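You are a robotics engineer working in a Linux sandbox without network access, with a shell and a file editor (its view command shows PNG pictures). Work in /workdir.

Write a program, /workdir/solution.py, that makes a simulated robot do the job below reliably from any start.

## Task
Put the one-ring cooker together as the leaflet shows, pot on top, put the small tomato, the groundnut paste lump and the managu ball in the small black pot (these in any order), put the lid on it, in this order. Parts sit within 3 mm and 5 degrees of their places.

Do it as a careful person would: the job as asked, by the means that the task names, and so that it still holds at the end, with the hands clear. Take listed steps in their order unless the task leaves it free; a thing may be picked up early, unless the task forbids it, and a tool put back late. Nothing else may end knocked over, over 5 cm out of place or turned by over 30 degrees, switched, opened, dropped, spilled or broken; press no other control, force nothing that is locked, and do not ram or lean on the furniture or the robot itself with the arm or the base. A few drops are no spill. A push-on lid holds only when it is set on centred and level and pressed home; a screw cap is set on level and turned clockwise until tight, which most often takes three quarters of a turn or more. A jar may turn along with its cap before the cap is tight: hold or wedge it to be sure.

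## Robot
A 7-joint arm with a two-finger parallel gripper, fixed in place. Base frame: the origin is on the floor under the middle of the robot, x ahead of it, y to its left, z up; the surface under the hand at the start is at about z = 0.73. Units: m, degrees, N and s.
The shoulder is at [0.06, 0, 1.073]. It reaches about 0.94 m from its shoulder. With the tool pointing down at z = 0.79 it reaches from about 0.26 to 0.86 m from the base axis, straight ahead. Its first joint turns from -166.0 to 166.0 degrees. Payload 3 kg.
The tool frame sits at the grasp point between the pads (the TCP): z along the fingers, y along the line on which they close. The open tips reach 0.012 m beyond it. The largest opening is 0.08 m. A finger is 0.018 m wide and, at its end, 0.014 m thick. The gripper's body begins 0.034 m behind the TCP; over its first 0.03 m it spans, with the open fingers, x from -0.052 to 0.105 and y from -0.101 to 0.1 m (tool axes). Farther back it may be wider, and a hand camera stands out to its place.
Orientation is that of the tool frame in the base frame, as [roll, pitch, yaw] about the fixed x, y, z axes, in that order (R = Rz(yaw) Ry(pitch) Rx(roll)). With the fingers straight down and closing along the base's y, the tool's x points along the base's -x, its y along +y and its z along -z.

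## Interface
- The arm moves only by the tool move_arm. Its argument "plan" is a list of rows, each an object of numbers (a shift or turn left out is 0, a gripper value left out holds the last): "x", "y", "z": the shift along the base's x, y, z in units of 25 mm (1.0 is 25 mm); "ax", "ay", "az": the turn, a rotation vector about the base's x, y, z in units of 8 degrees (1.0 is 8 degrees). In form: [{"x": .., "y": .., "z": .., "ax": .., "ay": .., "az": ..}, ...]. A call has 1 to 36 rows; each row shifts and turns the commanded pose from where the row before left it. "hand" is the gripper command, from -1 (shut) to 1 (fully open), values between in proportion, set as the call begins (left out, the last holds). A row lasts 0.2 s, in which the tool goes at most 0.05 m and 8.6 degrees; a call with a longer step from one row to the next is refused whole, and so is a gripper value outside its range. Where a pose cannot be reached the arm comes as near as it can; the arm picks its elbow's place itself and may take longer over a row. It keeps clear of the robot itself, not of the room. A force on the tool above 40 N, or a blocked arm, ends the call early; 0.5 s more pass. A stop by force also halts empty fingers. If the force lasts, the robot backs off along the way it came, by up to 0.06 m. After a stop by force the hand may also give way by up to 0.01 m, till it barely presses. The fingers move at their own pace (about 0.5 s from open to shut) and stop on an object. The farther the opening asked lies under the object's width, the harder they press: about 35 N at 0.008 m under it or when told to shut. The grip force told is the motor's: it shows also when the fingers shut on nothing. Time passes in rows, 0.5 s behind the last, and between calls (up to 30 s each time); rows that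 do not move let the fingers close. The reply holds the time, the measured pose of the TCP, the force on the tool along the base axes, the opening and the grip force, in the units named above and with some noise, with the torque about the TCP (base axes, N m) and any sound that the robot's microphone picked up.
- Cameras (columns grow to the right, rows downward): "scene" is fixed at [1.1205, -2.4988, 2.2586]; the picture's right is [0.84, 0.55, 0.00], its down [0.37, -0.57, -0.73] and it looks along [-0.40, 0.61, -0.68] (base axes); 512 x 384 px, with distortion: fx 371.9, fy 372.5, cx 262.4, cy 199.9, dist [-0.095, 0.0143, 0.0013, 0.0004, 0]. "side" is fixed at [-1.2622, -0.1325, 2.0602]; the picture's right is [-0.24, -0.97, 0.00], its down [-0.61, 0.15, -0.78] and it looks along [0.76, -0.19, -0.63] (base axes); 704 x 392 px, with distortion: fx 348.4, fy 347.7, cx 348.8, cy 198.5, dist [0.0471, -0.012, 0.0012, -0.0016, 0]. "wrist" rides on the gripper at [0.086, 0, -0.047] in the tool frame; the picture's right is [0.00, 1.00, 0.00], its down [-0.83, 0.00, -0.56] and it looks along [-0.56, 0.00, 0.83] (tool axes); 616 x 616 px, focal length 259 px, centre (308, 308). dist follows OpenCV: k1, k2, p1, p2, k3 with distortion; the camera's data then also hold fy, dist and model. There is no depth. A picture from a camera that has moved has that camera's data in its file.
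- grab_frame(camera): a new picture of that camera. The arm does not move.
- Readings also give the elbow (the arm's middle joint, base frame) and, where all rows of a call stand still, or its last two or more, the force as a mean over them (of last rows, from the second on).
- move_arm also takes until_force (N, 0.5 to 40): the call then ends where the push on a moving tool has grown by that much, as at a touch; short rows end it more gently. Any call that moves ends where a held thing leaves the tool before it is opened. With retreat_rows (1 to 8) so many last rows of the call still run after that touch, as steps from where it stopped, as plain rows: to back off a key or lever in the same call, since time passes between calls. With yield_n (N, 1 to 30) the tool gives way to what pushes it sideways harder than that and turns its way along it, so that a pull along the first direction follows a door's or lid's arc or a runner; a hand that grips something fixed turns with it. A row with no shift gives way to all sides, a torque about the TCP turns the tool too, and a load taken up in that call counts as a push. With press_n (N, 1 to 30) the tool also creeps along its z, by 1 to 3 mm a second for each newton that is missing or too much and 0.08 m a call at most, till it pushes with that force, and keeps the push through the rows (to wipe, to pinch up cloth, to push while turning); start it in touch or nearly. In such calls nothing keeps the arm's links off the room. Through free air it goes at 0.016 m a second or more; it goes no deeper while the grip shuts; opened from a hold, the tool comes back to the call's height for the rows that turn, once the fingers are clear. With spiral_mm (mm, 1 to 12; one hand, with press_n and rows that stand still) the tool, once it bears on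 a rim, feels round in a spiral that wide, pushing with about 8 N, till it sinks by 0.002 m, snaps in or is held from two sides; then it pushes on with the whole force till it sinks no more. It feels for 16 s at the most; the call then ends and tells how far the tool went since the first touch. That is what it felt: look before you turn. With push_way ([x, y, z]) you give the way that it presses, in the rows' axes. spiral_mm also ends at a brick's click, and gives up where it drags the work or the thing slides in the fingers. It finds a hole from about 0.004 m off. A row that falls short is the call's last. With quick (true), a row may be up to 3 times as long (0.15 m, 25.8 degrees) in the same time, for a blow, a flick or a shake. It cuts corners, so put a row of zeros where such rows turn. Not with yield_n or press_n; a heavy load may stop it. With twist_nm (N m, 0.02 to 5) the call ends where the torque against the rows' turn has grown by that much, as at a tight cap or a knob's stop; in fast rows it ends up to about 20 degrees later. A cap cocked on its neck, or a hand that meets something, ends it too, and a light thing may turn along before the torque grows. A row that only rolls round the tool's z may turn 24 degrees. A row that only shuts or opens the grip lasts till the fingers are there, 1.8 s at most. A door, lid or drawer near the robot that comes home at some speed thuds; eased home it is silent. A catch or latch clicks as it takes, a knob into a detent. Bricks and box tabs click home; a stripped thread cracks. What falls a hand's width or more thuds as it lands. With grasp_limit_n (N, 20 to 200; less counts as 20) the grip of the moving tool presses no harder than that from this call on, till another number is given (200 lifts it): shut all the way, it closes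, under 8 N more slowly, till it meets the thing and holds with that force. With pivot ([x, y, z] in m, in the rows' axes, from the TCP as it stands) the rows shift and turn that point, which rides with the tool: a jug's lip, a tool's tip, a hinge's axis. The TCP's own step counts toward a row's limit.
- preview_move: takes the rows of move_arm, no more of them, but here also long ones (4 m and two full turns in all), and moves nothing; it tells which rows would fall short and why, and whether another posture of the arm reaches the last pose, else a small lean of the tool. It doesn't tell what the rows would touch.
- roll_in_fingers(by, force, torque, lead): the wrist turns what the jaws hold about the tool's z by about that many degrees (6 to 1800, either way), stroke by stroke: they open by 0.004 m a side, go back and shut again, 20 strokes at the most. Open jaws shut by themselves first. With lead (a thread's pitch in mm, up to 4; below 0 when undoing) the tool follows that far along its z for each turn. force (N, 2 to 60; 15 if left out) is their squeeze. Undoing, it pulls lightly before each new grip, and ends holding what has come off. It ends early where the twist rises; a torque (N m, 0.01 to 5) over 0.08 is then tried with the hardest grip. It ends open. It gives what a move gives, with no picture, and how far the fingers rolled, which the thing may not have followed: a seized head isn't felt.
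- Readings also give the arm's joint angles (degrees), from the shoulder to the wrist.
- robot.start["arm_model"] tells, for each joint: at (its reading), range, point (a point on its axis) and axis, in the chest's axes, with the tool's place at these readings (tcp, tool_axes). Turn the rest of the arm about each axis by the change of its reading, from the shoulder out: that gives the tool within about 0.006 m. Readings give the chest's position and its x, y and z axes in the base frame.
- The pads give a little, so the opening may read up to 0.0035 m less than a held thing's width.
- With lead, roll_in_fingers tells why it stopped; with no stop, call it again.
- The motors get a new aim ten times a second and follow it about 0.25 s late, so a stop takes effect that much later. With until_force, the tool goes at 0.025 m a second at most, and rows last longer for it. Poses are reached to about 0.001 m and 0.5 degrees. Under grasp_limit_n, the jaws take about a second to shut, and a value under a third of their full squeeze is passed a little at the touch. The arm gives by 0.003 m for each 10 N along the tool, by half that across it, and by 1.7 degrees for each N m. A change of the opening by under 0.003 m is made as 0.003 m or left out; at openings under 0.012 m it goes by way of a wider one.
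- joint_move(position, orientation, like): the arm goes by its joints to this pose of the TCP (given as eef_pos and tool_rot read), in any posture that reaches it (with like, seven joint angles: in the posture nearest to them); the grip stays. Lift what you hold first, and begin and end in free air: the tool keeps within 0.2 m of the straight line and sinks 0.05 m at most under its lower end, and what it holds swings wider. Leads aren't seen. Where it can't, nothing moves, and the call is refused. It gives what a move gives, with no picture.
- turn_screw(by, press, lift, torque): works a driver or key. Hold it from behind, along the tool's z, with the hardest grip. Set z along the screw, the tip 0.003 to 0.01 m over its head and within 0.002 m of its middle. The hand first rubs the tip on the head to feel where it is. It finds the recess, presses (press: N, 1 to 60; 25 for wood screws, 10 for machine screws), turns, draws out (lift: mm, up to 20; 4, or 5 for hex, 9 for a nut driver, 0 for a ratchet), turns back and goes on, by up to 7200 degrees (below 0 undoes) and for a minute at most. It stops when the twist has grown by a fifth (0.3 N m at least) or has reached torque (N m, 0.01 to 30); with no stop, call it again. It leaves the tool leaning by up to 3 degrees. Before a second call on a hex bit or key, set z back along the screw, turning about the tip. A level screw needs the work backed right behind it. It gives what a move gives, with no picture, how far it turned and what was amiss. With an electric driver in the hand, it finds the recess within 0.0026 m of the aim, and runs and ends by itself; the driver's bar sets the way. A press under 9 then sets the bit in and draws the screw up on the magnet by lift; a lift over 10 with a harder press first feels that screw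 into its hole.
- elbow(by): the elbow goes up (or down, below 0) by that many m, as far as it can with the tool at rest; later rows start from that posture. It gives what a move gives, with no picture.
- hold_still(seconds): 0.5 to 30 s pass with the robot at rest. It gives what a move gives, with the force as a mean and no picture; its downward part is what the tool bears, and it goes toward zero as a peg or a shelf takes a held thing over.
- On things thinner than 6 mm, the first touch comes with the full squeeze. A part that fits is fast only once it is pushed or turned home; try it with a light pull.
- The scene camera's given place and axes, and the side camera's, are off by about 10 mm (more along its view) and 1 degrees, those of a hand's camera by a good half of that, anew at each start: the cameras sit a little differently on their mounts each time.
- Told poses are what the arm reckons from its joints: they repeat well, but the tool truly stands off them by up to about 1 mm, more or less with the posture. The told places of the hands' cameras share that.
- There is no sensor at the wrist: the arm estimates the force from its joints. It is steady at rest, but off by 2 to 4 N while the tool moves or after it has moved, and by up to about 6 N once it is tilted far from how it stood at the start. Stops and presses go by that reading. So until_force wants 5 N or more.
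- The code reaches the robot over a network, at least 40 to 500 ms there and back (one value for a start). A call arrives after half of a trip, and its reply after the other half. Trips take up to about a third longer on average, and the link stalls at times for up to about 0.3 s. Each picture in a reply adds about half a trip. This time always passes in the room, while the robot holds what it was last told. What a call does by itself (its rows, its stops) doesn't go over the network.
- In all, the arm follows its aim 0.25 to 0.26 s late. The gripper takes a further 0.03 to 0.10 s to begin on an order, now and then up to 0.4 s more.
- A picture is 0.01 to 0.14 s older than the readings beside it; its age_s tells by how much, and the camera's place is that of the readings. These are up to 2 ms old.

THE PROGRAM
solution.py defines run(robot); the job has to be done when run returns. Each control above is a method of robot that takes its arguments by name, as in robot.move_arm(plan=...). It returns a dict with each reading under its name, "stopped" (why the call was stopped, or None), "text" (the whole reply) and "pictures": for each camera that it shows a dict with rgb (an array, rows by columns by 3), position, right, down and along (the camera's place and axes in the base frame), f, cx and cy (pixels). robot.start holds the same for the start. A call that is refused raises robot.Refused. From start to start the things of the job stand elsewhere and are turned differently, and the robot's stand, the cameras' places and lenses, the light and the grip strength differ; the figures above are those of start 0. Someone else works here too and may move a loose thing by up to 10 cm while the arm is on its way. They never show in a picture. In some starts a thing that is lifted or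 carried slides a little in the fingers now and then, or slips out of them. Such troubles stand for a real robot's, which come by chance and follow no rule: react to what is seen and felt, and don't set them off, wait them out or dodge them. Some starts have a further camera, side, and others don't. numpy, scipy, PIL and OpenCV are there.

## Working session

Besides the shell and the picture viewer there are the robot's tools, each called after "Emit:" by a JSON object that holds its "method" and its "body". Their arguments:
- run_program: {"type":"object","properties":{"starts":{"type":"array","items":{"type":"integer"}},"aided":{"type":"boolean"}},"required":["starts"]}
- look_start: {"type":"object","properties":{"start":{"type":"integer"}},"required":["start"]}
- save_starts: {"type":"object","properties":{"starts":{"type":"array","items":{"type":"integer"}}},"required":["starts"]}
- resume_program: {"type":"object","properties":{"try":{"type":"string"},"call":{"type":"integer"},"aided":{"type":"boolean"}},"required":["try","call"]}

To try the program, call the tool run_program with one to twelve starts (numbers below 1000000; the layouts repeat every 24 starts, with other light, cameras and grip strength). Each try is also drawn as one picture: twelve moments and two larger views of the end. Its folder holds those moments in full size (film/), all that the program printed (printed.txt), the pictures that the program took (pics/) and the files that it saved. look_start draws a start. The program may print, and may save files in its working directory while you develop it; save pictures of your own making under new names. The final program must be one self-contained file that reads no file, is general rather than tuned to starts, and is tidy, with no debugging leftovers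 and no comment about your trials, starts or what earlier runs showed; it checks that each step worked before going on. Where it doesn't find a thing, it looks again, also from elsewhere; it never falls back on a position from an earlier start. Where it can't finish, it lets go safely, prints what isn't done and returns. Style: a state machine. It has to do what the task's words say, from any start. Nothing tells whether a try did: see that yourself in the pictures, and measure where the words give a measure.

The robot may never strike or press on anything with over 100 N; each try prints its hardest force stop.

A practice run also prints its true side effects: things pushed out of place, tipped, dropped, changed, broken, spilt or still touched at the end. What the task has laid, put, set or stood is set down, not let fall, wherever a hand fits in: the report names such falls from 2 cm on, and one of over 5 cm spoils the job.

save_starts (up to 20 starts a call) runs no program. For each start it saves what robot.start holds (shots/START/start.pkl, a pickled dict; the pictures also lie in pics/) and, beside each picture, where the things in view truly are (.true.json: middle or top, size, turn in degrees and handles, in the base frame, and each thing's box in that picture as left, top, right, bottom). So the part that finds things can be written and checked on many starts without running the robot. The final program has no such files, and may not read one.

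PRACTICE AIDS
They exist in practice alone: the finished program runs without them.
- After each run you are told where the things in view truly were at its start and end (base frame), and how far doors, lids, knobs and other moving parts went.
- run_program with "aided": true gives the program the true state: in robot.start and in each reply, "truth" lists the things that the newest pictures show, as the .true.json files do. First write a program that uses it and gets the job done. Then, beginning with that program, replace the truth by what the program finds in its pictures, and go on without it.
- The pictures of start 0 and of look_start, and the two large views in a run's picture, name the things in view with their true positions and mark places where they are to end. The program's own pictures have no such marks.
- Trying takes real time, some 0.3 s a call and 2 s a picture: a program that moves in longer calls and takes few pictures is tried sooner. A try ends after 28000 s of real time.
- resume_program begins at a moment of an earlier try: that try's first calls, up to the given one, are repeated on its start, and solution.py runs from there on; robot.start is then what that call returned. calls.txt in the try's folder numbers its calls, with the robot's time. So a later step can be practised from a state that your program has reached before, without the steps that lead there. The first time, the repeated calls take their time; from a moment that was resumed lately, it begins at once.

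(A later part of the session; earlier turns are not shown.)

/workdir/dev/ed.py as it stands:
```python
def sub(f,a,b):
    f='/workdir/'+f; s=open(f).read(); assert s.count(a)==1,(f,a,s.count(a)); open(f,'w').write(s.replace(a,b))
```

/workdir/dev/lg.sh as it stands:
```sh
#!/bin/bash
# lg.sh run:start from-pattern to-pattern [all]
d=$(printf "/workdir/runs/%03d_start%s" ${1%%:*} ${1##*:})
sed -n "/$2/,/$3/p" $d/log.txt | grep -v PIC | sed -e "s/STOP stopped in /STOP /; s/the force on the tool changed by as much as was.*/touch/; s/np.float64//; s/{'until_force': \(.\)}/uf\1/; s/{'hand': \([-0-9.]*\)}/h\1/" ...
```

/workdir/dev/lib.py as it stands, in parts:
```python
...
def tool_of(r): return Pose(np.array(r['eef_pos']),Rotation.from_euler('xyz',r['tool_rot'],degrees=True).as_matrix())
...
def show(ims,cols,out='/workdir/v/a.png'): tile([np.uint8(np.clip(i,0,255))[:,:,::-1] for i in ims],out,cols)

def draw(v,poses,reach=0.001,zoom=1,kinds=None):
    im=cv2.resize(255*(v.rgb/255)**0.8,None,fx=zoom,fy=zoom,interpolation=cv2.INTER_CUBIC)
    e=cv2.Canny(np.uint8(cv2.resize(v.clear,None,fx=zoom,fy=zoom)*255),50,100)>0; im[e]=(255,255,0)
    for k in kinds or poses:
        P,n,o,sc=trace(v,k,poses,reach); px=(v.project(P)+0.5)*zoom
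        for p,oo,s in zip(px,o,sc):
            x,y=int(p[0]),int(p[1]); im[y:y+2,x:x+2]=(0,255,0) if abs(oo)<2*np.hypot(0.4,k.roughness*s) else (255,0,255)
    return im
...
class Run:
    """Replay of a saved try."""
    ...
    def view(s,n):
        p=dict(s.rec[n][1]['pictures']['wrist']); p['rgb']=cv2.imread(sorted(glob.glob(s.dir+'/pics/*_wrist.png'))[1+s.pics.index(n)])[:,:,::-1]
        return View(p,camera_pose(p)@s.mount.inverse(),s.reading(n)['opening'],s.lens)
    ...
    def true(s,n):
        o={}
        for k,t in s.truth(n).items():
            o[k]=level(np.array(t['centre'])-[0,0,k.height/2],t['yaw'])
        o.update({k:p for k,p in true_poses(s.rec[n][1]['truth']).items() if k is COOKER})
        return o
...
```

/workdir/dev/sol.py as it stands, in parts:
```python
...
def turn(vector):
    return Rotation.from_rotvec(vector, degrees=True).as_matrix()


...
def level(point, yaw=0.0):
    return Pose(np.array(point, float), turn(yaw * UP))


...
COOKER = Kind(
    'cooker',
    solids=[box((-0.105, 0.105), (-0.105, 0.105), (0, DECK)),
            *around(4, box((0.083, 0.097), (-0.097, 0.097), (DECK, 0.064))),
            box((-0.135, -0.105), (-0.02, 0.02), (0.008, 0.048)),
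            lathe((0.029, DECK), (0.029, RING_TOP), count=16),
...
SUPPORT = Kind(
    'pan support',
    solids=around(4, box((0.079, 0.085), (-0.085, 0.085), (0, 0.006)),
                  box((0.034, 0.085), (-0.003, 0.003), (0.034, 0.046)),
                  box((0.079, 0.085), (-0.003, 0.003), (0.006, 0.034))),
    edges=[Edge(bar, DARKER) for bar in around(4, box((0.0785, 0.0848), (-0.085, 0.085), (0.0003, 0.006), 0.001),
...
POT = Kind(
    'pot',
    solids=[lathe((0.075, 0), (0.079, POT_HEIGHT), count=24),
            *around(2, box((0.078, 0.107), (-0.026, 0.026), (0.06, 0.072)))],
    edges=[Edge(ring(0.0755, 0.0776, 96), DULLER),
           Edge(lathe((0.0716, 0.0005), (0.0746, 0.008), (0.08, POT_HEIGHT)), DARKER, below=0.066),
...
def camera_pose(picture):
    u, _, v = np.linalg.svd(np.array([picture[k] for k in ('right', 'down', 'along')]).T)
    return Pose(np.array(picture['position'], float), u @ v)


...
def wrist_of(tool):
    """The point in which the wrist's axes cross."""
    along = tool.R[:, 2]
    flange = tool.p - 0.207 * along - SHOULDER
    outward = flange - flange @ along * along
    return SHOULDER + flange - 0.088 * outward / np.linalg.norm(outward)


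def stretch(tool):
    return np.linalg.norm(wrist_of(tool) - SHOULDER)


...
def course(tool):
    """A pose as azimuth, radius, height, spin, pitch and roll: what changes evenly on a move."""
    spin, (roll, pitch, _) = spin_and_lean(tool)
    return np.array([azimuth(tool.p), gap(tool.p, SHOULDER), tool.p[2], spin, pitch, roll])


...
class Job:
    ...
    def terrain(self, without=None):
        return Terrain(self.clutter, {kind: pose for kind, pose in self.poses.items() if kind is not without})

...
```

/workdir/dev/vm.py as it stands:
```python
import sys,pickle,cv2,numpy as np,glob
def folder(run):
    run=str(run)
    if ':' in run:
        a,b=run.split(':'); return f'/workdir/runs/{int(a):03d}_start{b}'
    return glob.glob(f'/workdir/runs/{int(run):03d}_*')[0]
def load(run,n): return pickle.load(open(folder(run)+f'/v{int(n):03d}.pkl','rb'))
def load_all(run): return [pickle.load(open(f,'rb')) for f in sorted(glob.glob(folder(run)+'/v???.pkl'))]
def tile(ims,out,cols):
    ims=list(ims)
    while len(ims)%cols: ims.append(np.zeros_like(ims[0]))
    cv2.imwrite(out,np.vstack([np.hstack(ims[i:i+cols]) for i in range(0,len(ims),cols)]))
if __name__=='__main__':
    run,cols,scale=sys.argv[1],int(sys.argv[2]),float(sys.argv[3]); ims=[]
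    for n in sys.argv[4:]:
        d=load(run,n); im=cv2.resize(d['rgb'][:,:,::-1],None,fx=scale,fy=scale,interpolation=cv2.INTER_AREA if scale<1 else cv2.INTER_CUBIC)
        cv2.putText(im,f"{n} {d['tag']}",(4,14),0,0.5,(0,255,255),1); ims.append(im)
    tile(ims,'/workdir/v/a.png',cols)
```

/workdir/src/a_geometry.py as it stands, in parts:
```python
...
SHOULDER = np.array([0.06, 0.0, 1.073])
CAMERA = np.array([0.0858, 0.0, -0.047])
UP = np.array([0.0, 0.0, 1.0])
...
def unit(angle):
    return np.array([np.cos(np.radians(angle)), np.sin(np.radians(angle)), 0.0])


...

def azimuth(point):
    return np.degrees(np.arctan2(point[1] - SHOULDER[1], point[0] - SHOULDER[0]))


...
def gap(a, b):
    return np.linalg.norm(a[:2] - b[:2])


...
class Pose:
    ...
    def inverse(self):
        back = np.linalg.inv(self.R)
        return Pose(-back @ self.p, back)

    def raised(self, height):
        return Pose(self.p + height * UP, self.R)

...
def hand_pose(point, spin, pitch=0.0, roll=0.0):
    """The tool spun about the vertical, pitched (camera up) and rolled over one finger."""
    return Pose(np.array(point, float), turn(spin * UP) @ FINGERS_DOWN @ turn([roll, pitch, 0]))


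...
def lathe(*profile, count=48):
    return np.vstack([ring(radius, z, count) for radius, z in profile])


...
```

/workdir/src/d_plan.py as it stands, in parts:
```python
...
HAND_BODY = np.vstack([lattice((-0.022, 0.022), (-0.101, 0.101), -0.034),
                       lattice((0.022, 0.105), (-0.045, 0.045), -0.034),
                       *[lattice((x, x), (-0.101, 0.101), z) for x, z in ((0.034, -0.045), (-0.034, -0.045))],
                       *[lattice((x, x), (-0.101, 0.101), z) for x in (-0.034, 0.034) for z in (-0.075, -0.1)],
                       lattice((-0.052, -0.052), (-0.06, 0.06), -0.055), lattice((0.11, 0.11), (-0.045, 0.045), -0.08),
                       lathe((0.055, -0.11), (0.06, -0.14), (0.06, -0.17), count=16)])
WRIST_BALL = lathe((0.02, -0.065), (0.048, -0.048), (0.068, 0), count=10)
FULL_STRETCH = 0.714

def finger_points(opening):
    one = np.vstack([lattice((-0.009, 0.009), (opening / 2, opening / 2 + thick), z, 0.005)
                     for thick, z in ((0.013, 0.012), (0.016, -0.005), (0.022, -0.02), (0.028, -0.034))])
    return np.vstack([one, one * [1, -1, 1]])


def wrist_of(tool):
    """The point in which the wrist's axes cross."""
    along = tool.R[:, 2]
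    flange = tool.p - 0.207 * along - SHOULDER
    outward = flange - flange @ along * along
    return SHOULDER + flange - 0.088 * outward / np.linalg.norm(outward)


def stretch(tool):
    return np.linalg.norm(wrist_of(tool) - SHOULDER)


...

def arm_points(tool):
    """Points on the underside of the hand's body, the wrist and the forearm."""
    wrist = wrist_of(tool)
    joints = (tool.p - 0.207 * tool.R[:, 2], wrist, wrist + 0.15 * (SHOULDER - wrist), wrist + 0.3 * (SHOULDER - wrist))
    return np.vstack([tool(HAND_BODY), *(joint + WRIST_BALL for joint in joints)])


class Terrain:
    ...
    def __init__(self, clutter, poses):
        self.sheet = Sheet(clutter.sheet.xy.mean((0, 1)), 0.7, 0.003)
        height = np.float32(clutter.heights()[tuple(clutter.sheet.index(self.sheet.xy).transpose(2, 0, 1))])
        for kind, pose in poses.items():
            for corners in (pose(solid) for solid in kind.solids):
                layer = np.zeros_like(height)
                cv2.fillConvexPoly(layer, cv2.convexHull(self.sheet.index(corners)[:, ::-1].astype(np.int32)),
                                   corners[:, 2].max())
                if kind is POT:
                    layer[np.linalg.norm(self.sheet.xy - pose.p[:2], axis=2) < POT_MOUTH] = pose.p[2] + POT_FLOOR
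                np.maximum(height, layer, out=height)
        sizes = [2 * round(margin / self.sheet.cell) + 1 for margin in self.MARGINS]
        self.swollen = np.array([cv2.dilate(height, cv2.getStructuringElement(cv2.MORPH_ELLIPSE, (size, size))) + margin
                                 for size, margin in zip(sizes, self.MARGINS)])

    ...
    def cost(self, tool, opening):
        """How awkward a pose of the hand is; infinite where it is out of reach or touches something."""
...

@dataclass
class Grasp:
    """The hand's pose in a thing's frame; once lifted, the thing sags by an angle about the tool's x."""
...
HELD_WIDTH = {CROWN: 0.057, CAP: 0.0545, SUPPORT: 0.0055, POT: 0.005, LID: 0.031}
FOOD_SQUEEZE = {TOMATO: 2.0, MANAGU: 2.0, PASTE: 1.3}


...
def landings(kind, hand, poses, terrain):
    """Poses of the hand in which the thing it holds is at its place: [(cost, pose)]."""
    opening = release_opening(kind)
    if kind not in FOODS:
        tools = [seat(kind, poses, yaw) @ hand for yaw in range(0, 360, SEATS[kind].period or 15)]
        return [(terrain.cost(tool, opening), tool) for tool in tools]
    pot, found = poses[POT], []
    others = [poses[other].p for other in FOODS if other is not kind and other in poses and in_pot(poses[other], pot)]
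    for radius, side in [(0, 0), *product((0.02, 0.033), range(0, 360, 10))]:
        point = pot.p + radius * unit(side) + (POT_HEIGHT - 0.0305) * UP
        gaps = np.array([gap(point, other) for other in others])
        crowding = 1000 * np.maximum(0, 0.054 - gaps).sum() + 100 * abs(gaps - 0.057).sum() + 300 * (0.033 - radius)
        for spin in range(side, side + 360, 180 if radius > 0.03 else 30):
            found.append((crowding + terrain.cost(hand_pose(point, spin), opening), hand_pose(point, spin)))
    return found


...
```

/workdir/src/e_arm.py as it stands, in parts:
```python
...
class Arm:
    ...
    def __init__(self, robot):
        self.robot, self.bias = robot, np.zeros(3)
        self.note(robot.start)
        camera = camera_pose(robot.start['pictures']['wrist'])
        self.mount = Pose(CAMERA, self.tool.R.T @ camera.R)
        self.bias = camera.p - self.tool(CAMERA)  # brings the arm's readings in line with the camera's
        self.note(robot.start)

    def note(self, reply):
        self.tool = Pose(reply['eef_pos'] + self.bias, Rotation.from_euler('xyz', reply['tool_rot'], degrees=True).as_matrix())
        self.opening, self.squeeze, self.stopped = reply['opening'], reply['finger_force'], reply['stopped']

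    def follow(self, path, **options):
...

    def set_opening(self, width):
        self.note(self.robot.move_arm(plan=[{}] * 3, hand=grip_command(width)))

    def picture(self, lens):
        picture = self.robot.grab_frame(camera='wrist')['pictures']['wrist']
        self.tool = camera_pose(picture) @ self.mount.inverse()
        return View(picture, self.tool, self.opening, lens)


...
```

View /workdir/v/a.png

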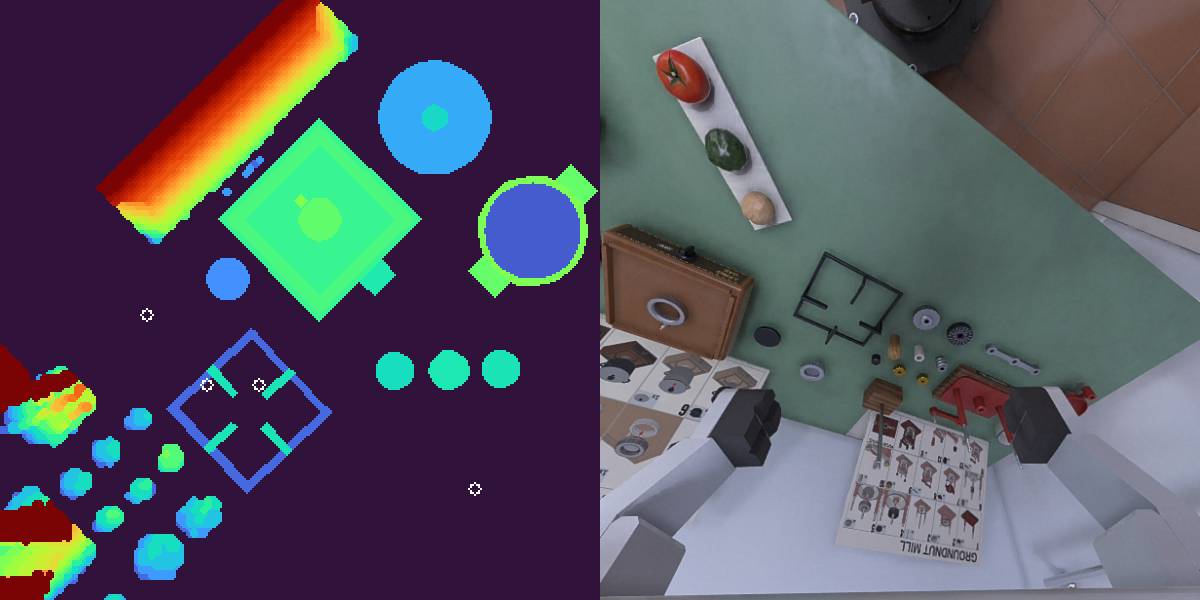

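```bash
cd /workdir/dev; cat > fk.py <<'E'
from lib import *
AM=pickle.load(open('/workdir/shots/0/start.pkl','rb'))['arm_model']
def fk(q):
    P=np.array(AM['point'])+[0,0,1.073]; A=np.array(AM['axis']); tcp=np.array(AM['tcp'])+[0,0,1.073]
    for i in range(7):
        R=turn(A[i]*(q[i]-AM['at'][i])); o=P[i].copy()
        P[i+1:]=(P[i+1:]-o)@R.T+o; A[i+1:]=A[i+1:]@R.T; tcp=R@(tcp-o)+o
    return P,A,tcp
if __name__=='__main__':
    ims=[]
    for run,ns in (('18:96',(23,25,31)),('18:106',(181,182,183,184,185,186,187))):
        r=Run(run)
        for n in ns:
            d=r.rec[n][1]
            if 'joint angles' not in d: continue
            P,A,tcp=fk(d['joint angles']); t=tool_of(d)
            print(n,np.round(course(t),2).tolist(),'wrist',P[4].round(3),'model',wrist_of(t).round(3),'ax6',A[5].round(2),'end',(P[4]+0.12*A[5]).round(3),[k[-8:] for k in d if 'leant' in k])
    print({k.name:p.p.round(3).tolist() for k,p in r.poses.items()})
    d=json.load(open('/workdir/start0/pics/000_side.json')); im=cv2.imread('/workdir/shots/0/pics/000_side.png')
    cv2.imwrite('/workdir/v/a.png',cv2.resize(im[60:260,150:450],None,fx=3,fy=3,interpolation=cv2.INTER_CUBIC))
E
python3 fk.py; ./lg.sh 18:106 "== choose lid" "== carry lid" all | cut -c1-130
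```

```text
23 [62.0, 0.88, 0.79, 220.06, 43.1, 0.32] wrist [0.387 0.604 0.912] model [0.362 0.609 0.896] ax6 [-0.81 -0.01 -0.58] end [0.29  0.603 0.842] []
25 [62.01, 0.88, 0.75, 220.06, 43.1, 0.32] wrist [0.386 0.604 0.869] model [0.365 0.608 0.857] ax6 [-0.82  0.03 -0.57] end [0.287 0.608 0.8  ] [' to 16 N']
31 [61.93, 0.88, 0.75, 259.94, 43.0, 0.08] wrist [0.41  0.581 0.847] model [0.39  0.592 0.854] ax6 [-0.89  0.39  0.22] end [0.303 0.628 0.873] []
181 [-67.71, 0.8, 0.8, 89.81, 7.9, 0.2] wrist [ 0.342 -0.625  0.998] model [ 0.327 -0.63   0.999] ax6 [ 0.97  0.23 -0.03] end [ 0.459 -0.597  0.994] []
183 [-67.75, 0.8, 0.77, 90.29, 8.3, -0.1] wrist [ 0.34  -0.625  0.96 ] model [ 0.327 -0.629  0.96 ] ax6 [ 0.97  0.24 -0.04] end [ 0.457 -0.596  0.955] ['p to 6 N']
184 [-67.79, 0.8, 0.77, 89.78, 8.0, -0.3] wrist [ 0.341 -0.626  0.96 ] model [ 0.328 -0.631  0.96 ] ax6 [ 0.97  0.25 -0.04] end [ 0.458 -0.597  0.955] ['p to 8 N']
185 [-67.78, 0.8, 0.77, 90.11, 8.0, 0.1] wrist [ 0.34  -0.626  0.959] model [ 0.326 -0.631  0.959] ax6 [ 0.97  0.24 -0.03] end [ 0.456 -0.598  0.955] ['p to 8 N']
186 [-67.77, 0.8, 0.77, 90.11, 7.8, 0.1] wrist [ 0.34  -0.626  0.959] model [ 0.326 -0.631  0.959] ax6 [ 0.97  0.24 -0.03] end [ 0.456 -0.597  0.955] ['p to 9 N']
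187 [-67.77, 0.8, 0.78, 90.09, 7.7, -0.2] wrist [ 0.34  -0.626  0.978] model [ 0.327 -0.631  0.979] ax6 [ 0.97  0.24 -0.04] end [ 0.457 -0.598  0.974] []
{'cooker': [0.516, -0.544, 0.73], 'burner crown': [0.676, -0.426, 0.73], 'burner cap': [0.83, -0.414, 0.73], 'pan support': [0.588, -0.261, 0.73], 'pot': [0.208, -0.565, 0.73], 'managu ball': [0.353, -0.35, 0.738], 'tomato': [0.337, -0.274, 0.738], 'groundnut paste': [0.368, -0.43, 0.738], 'lid': [0.361, -0.739, 0.73]}
== choose lid -> APPROACH cpu0.0
   plan ([-67.787, 0.797, 0.766, 90.0, 8.0, -0.0], (0.0)) cpu0.1
  #179 394.6s n17 h0.3 [0.3611, -0.7388, 0.8661] s158 p7.9 r0.2 w0.0532 g0.0 F[-1.1, 0.7, -0.9]  
   track lid True [0.3613, -0.7395, 0.73] y0.0 t0.0 1.00/280 c0.80 err[-0.7, -0.5, -0.5] dy-2.0 tt0
  #181 397.3s n7 h0.3 [0.3627, -0.7386, 0.8047] s158 p7.9 r0.2 w0.0532 g0.1 F[-1.7, 0.1, -0.2]  
   track lid True [0.3612, -0.7396, 0.73] y0.0 t0.0 0.94/233 c0.82 err[-0.8, -0.6, -0.5] dy-2.0 tt0
== approach lid -> GRASP cpu0.7
  #183 401.3s n13 uf8 [0.3624, -0.739, 0.7668] s158 p8.3 r-0.1 w0.0532 g0.1 F[1.5, 0.0, 0.4]  
  #184 402.7s n3  [0.362, -0.7396, 0.7664] s158 p8.0 r-0.3 w0.0532 g0.1 F[0.1, 0.7, 0.1]  
  #185 404.0s n3  [0.362, -0.7393, 0.7658] s158 p8.0 r0.1 w0.0532 g0.1 F[-0.7, 0.4, 0.0]  
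  #186 405.6s n3 h-1.0 [0.3618, -0.7385, 0.7654] s158 p7.8 r0.1 w0.0305 g42.4 F[-0.6, 0.9, 3.8]  
== grasp lid -> CARRY cpu0.0
  #187 407.8s n7  [0.3619, -0.7385, 0.7842] s158 p7.7 r-0.2 w0.0305 g41.8 F[-1.2, 0.2, -3.4]  
  #188 413.2s n23  [0.5173, -0.5437, 0.9918] s140 p8.0 r-0.0 w0.0305 g41.8 F[-0.7, 0.4, -2.2]  
== carry lid -> SET_DOWN cpu0.1
```

View /workdir/v/a.png

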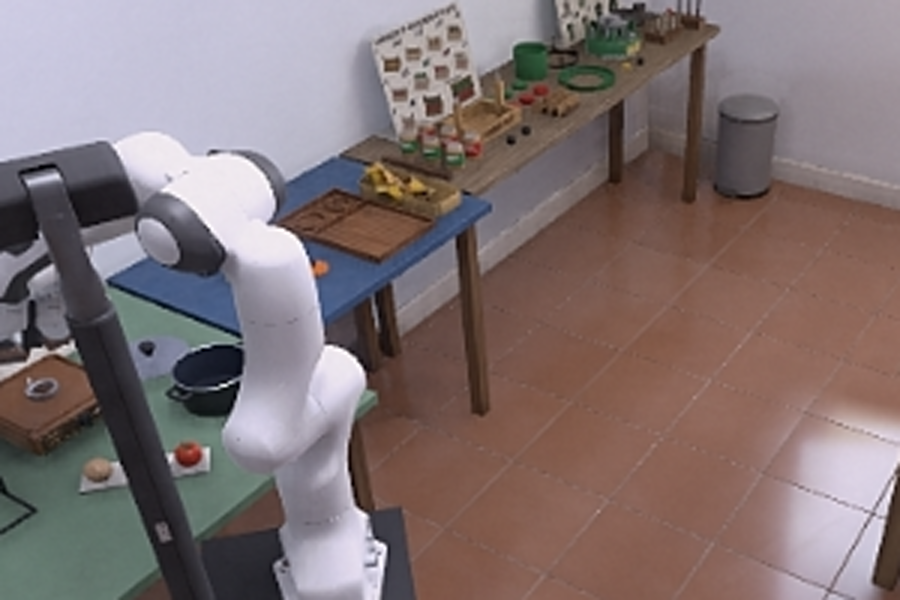

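```bash
cd /workdir/dev; cat > t_wrist.py <<'E'
from fk import *
def wrist2(tool):
    along=tool.R[:,2]; flange=tool.p-0.207*along-SHOULDER; forearm=flange
    for _ in range(3):
        outward=forearm-forearm@along*along; outward/=np.linalg.norm(outward)
        wrist=flange-0.088*outward
        d=np.linalg.norm(wrist); u=wrist/d; up=UP-u[2]*u; up/=np.linalg.norm(up)
        ang=np.arccos(np.clip((d*d+0.3928**2-0.3266**2)/(2*d*0.3928),-1,1))+np.arctan2(0.0825,0.384)
        forearm=u*np.cos(ang)-up*np.sin(ang)
    return SHOULDER+wrist,np.cross(outward,along),forearm
rows=[]
for f in sorted(glob.glob('/workdir/runs/018_*/rec.pkl')):
    for n,(name,d) in enumerate(pickle.load(open(f,'rb'))):
        if 'joint angles' in d and d['eef_pos'][2]<0.93:
            P,A,tcp=fk(d['joint angles']); t=tool_of(d); c=course(t); w,a,fa=wrist2(t)
            rows.append([c[3]-c[0],c[4],c[1],d['joint angles'][2],d['joint angles'][6],np.linalg.norm(w-P[4]),*((w+0.11*a)-(P[4]+0.11*A[5])),np.degrees(np.arccos(fa@A[4])),stretch(t)-np.linalg.norm(P[4]-SHOULDER),np.linalg.norm(w-SHOULDER)-np.linalg.norm(P[4]-SHOULDER)])
R=np.array(rows); np.set_printoptions(suppress=True,linewidth=150)
for lo in range(-120,210,30):
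    for pl,ph in ((-20,12),(12,50)):
        m=(R[:,0]>=lo)&(R[:,0]<lo+30)&(R[:,1]>=pl)&(R[:,1]<ph)
        if m.any(): print(lo,pl,m.sum(),'j3',np.percentile(R[m,3],[0,50,100]).round(0),'wristerr',(R[m,5].max()*1000).round(0),'xy',(np.hypot(R[m,6],R[m,7]).max()*1000).round(0),'dz',(np.percentile(R[m,8],[0,100])*1000).round(0),'fa',R[m,9].max().round(0),'st',(np.percentile(R[m,10],[0,100])*1000).round(0),(np.percentile(R[m,11],[0,100])*1000).round(0))
E
python3 t_wrist.py
```

```text
-120 -20 6 j3 [-35. -32. -31.] wristerr 30.0 xy 48.0 dz [4. 5.] fa 15.0 st [-3. -2.] [-3. -2.]
-90 -20 50 j3 [-63.  -7.  -1.] wristerr 46.0 xy 73.0 dz [-1. 11.] fa 28.0 st [-7.  0.] [-6.  1.]
-60 -20 150 j3 [-52.  -3.  15.] wristerr 47.0 xy 75.0 dz [-1.  4.] fa 17.0 st [-14.   0.] [-14.   0.]
-30 -20 297 j3 [-56.  -0.  15.] wristerr 63.0 xy 99.0 dz [-18.   1.] fa 26.0 st [-16.   0.] [-15.   2.]
0 -20 221 j3 [-62.  -3.  16.] wristerr 61.0 xy 97.0 dz [-5.  4.] fa 25.0 st [-23.   0.] [-23.   0.]
30 -20 213 j3 [-145.    1.   22.] wristerr 67.0 xy 107.0 dz [-6.  7.] fa 19.0 st [-30.   0.] [-30.   1.]
30 12 5 j3 [ 8.  8. 10.] wristerr 6.0 xy 8.0 dz [-4. -3.] fa 4.0 st [-2. -2.] [-1. -1.]
60 -20 101 j3 [-43.  -2.  20.] wristerr 35.0 xy 55.0 dz [-2.  1.] fa 18.0 st [-8.  0.] [-8.  0.]
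60 12 9 j3 [4. 4. 5.] wristerr 3.0 xy 4.0 dz [-2. -1.] fa 2.0 st [-2. -2.] [-1. -0.]
90 -20 34 j3 [-41.  -3.  16.] wristerr 25.0 xy 40.0 dz [-1.  1.] fa 13.0 st [-4.  0.] [-4.  0.]
90 12 71 j3 [-32.  -5.   5.] wristerr 23.0 xy 34.0 dz [-3. 15.] fa 14.0 st [-18.  -1.] [-2.  6.]
120 -20 151 j3 [-32.  13.  25.] wristerr 42.0 xy 68.0 dz [-3.  3.] fa 10.0 st [-12.   0.] [-12.   6.]
120 12 44 j3 [-45. -22.  -3.] wristerr 68.0 xy 107.0 dz [-5. 22.] fa 19.0 st [-21.  -1.] [-4. 15.]
150 -20 23 j3 [-27.   5.  23.] wristerr 18.0 xy 28.0 dz [-3.  1.] fa 10.0 st [-2.  0.] [-2.  0.]
150 12 60 j3 [-44. -12.  18.] wristerr 67.0 xy 103.0 dz [-17.  26.] fa 22.0 st [-31.  -0.] [-22.  25.]
180 12 5 j3 [41. 42. 44.] wristerr 55.0 xy 66.0 dz [38. 59.] fa 14.0 st [-5. -2.] [-2. -2.]
```

```bash
cd /workdir/dev; python3 - <<'E'
from lib import *
r=Run('18:103'); ns=[n for n in r.pics if 84<n<95]; print(ns); ims=[]
for n in ns[-2:]:
    v=r.view(n); P={k:p for k,p in r.true(n).items() if k in (COOKER,SUPPORT,POT)}
    P[COOKER]=level([0.7492,-0.0195,0.73],0)
    print({k.name:(p.p.round(4).tolist(),round(p.yaw,1)) for k,p in P.items()})
    ims.append(draw(v,P,0.003,2,[COOKER])[200:1000,50:1200])
show(ims[-1:],1)
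E
```

```text
[85, 91, 93]
{'pan support': ([0.749, -0.02, 0.788], np.float64(-90.0)), 'pot': ([0.752, -0.024, 0.884], np.float64(-85.0)), 'cooker': ([0.7492, -0.0195, 0.73], np.float64(0.0))}
{'pan support': ([0.749, -0.02, 0.788], np.float64(-90.0)), 'pot': ([0.749, -0.022, 0.884], np.float64(-89.0)), 'cooker': ([0.7492, -0.0195, 0.73], np.float64(0.0))}
```

View /workdir/v/a.png

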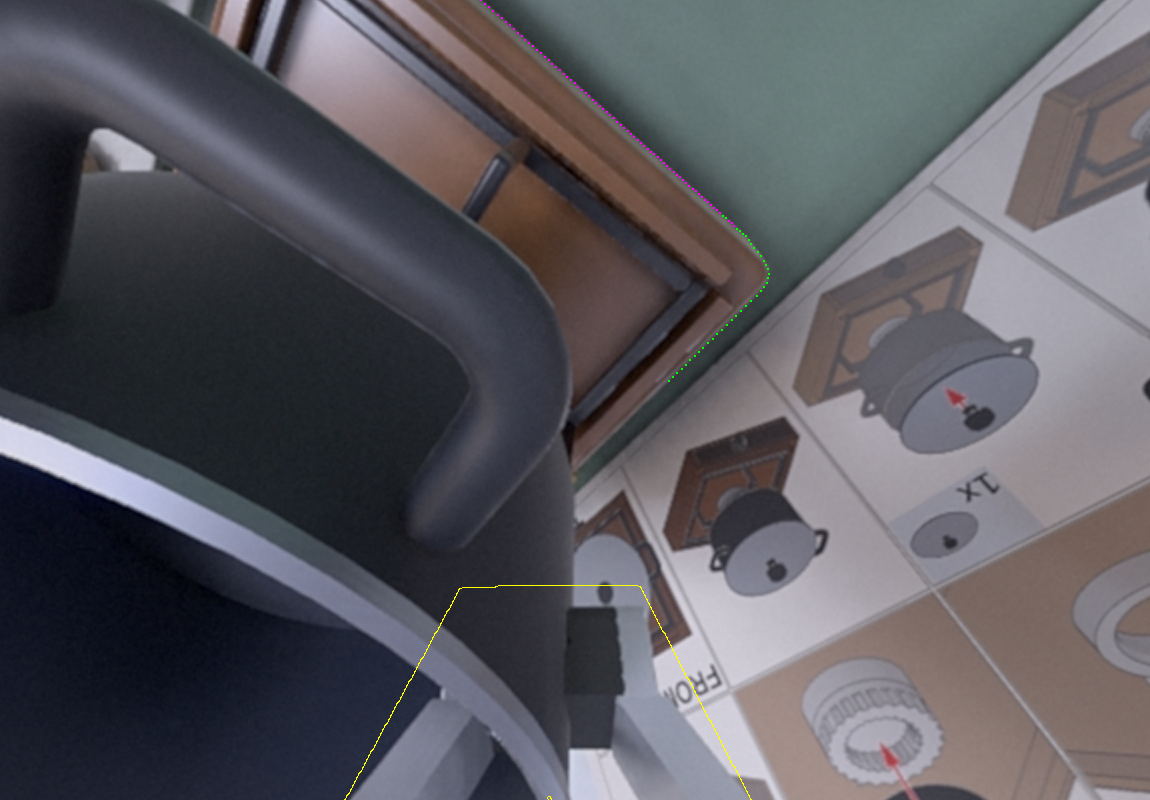

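```bash
cd /workdir/dev; cp -r ../src ../src_v4; python3 - <<'E'
from ed import sub
# ---- arm
sub('src/e_arm.py','''        self.robot, self.bias = robot, np.zeros(3)
        self.note(robot.start)
        camera = camera_pose(robot.start['pictures']['wrist'])
        self.mount = Pose(CAMERA, self.tool.R.T @ camera.R)
        self.bias = camera.p - self.tool(CAMERA)  # brings the arm's readings in line with the camera's
        self.note(robot.start)

    def note(self, reply):
        self.tool = Pose(reply['eef_pos'] + self.bias, Rotation.from_euler('xyz', reply['tool_rot'], degrees=True).as_matrix())
        self.opening, self.squeeze, self.stopped = reply['opening'], reply['finger_force'], reply['stopped']
''','''        self.robot, self.bias, self.misfits = robot, np.zeros(3), []
        self.note(robot.start)
        camera = camera_pose(robot.start['pictures']['wrist'])
        self.mount = Pose(CAMERA, self.tool.R.T @ camera.R)
        self.align(camera)

    def note(self, reply):
        self.told = Pose(np.array(reply['eef_pos']), Rotation.from_euler('xyz', reply['tool_rot'], degrees=True).as_matrix())
        self.tool, self.elbow = Pose(self.told.p + self.bias, self.told.R), np.array(reply['elbow'])
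        self.opening, self.squeeze = reply['opening'], reply['finger_force']
        self.stopped = bool(reply['stopped']) or 'leant on' in reply['text']

    def align(self, camera):
        """Fits the camera's place on the hand and the bias of the arm's readings to how the two have disagreed."""
        self.misfits.append(np.c_[self.told.R, np.eye(3, 2), camera.p - self.told(CAMERA)])
        rows, misfit = np.hsplit(np.vstack(self.misfits), [5])
        offsets = np.linalg.solve(rows.T @ rows + 0.03 * np.eye(5), rows.T @ misfit)[:, 0]
        self.mount.p, self.bias = CAMERA + offsets[:3], np.r_[offsets[3:], 0]
''')
sub('src/e_arm.py','''    def set_opening(self, width):''','''    def raise_elbow(self):
        """Brings the elbow back to the top of its circle, for which the moves are planned."""
        if abs(swivel(self.tool, self.elbow)) > 12:
            self.note(self.robot.elbow(by=0.2))

    def set_opening(self, width):''')
sub('src/e_arm.py','''        self.tool = camera_pose(picture) @ self.mount.inverse()
''','''        if not lens.calibrated:
            self.align(camera_pose(picture))
        self.tool = camera_pose(picture) @ self.mount.inverse()
''')
# ---- plan
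sub('src/d_plan.py','''WRIST_BALL = lathe((0.02, -0.065), (0.048, -0.048), (0.068, 0), count=10)
''','''ARM_BALL = lathe((0.018, -0.059), (0.044, -0.044), (0.062, 0), count=10)
''')
sub('src/d_plan.py','''def wrist_of(tool):
    """The point in which the wrist's axes cross."""
    along = tool.R[:, 2]
    flange = tool.p - 0.207 * along - SHOULDER
    outward = flange - flange @ along * along
    return SHOULDER + flange - 0.088 * outward / np.linalg.norm(outward)


def stretch(tool):
    return np.linalg.norm(wrist_of(tool) - SHOULDER)
''','''def flange_of(tool):
    return tool.p - 0.207 * tool.R[:, 2]


def wrist_of(tool, forearm):
    """The point in which the wrist's axes cross, for a direction of the forearm."""
    return flange_of(tool) - 0.088 * across(forearm, tool.R[:, 2])


def stretch(tool):
    """How near to the shoulder the wrist can be."""
    return np.linalg.norm(wrist_of(tool, flange_of(tool) - SHOULDER) - SHOULDER)


def posture(tool, lean):
    """The wrist and the forearm's direction, with the elbow leaning by an angle to the right of the top."""
    forearm = flange_of(tool) - SHOULDER
    for _ in range(3):
        wrist = wrist_of(tool, forearm)
        span = np.linalg.norm(wrist - SHOULDER)
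        line = (wrist - SHOULDER) / span
        bend = np.arccos(min(1, (span ** 2 + 0.393 ** 2 - 0.327 ** 2) / (2 * span * 0.393))) + 0.212
        forearm = np.cos(bend) * line - np.sin(bend) * turn(lean * line) @ across(UP, line)
    return wrist, forearm


def swivel(tool, elbow):
    """The angle by which the elbow leans to the right of the top of its circle."""
    lean = 0
    for _ in range(3):
        line = posture(tool, lean)[0] - SHOULDER
        top, out = across(UP, line), across(elbow - SHOULDER, line)
        lean = np.degrees(np.arctan2(np.cross(top, out) @ line / np.linalg.norm(line), top @ out))
    return lean
''')
sub('src/d_plan.py','''def arm_points(tool):
    """Points on the underside of the hand's body, the wrist and the forearm."""
    wrist = wrist_of(tool)
    joints = (tool.p - 0.207 * tool.R[:, 2], wrist, wrist + 0.15 * (SHOULDER - wrist), wrist + 0.3 * (SHOULDER - wrist))
    return np.vstack([tool(HAND_BODY), *(joint + WRIST_BALL for joint in joints)])
''','''def arm_points(tool, leans=(0,)):
    """Points on the underside of the hand's body, the wrist and the forearm, which bulges to the left."""
    middles = [flange_of(tool)]
    for lean in leans:
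        wrist, forearm = posture(tool, lean)
        left = np.cross(tool.R[:, 2], across(forearm, tool.R[:, 2])) * -1
        middles += [wrist + aside * left - back * forearm
                    for aside, back in ((0, 0), (0.045, 0), (0.09, 0), (0.06, 0.1), (0.02, 0.2))]
    return np.vstack([tool(HAND_BODY), *(middle + ARM_BALL for middle in middles)])
''')
sub('src/d_plan.py','''left = np.cross(tool.R[:, 2], across(forearm, tool.R[:, 2])) * -1''','''left = np.cross(across(forearm, tool.R[:, 2]), tool.R[:, 2])''')
sub('src/a_geometry.py','''def azimuth(point):''','''def across(vector, axis):
    """The direction of the part of a vector that is square to an axis."""
    rest = vector - vector @ axis / (axis @ axis) * axis
    return rest / np.linalg.norm(rest)


def azimuth(point):''')
sub('src/d_plan.py','''                if kind is POT:
                    layer[np.linalg.norm(self.sheet.xy - pose.p[:2], axis=2) < POT_MOUTH] = pose.p[2] + POT_FLOOR
''','''                if kind is POT:
                    layer[np.linalg.norm(self.sheet.xy - pose.p[:2], axis=2) < POT_MOUTH] = pose.p[2] + POT_FLOOR
                if kind in FOODS:
                    out = np.linalg.norm(self.sheet.xy - pose.p[:2], axis=2) / kind.radius
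                    layer -= kind.height / 2 * (1 - np.sqrt(1 - np.minimum(out, 1) ** 2))
''')
sub('src/d_plan.py','''    for radius, side in [(0, 0), *product((0.02, 0.033), range(0, 360, 10))]:
        point = pot.p + radius * unit(side) + (POT_HEIGHT - 0.0305) * UP
        gaps = np.array([gap(point, other) for other in others])
        crowding = 1000 * np.maximum(0, 0.054 - gaps).sum() + 100 * abs(gaps - 0.057).sum() + 300 * (0.033 - radius)
        for spin in range(side, side + 360, 180 if radius > 0.03 else 30):
            found.append((crowding + terrain.cost(hand_pose(point, spin), opening), hand_pose(point, spin)))
    return found
''','''    for radius, side, lift in product((0.02, 0.031, 0.035), range(0, 360, 10), (0, 0.014)):
        point = pot.p + radius * unit(side) + (POT_HEIGHT - 0.0305 + lift) * UP
        gaps = np.array([gap(point, other) for other in others])
        crowding = 1000 * np.maximum(0, 0.053 - gaps).sum() + 100 * abs(gaps - 0.057).sum() + 400 * (0.035 - radius)
        for spin in range(side, side + 360, 180 if radius > 0.03 else 90):
            tool = hand_pose(point, spin)
            found.append((crowding + 800 * lift + terrain.cost(tool, opening), tool))
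    return found
''')
sub('src/d_plan.py','''FOOD_SQUEEZE = {TOMATO: 2.0, MANAGU: 2.0, PASTE: 1.3}
''','''FOOD_HOLD = {TOMATO: (0.048, 1.3), MANAGU: (0.053, 1.3), PASTE: (0.048, 0.85)}  # widest opening, squeeze
''')
sub('src/d_plan.py','''@dataclass
class Seat:''','''def presses(kind):
    """Poses of the shut hand, in a round thing's frame, with the fingertips on the middle of its top."""
    tips = Pose(np.array([0, 0, -0.012]))
    for spin, pitch, roll in product(range(0, 360, 15), range(-15, 46, 10), (-14, -7, 0, 7, 14)):
        hand = hand_pose((0, 0, 0), spin, pitch, roll) @ tips
        top = kind.height - (0.007 if kind is CROWN else 0)
        yield Grasp(hand.raised(top - hand(finger_points(0))[:, 2].min()), 0, 0.02 * abs(pitch) + 0.1 * abs(roll))


@dataclass
class Seat:''')
E
cat ed.py; grep -n "wrist_of\|WRIST_BALL" ../src/*.py
```

```text
def sub(f,a,b):
    f='/workdir/'+f; s=open(f).read(); assert s.count(a)==1,(f,a,s.count(a)); open(f,'w').write(s.replace(a,b))
../src/d_plan.py:82:def wrist_of(tool, forearm):
../src/d_plan.py:89:    return np.linalg.norm(wrist_of(tool, flange_of(tool) - SHOULDER) - SHOULDER)
../src/d_plan.py:96:        wrist = wrist_of(tool, forearm)
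```

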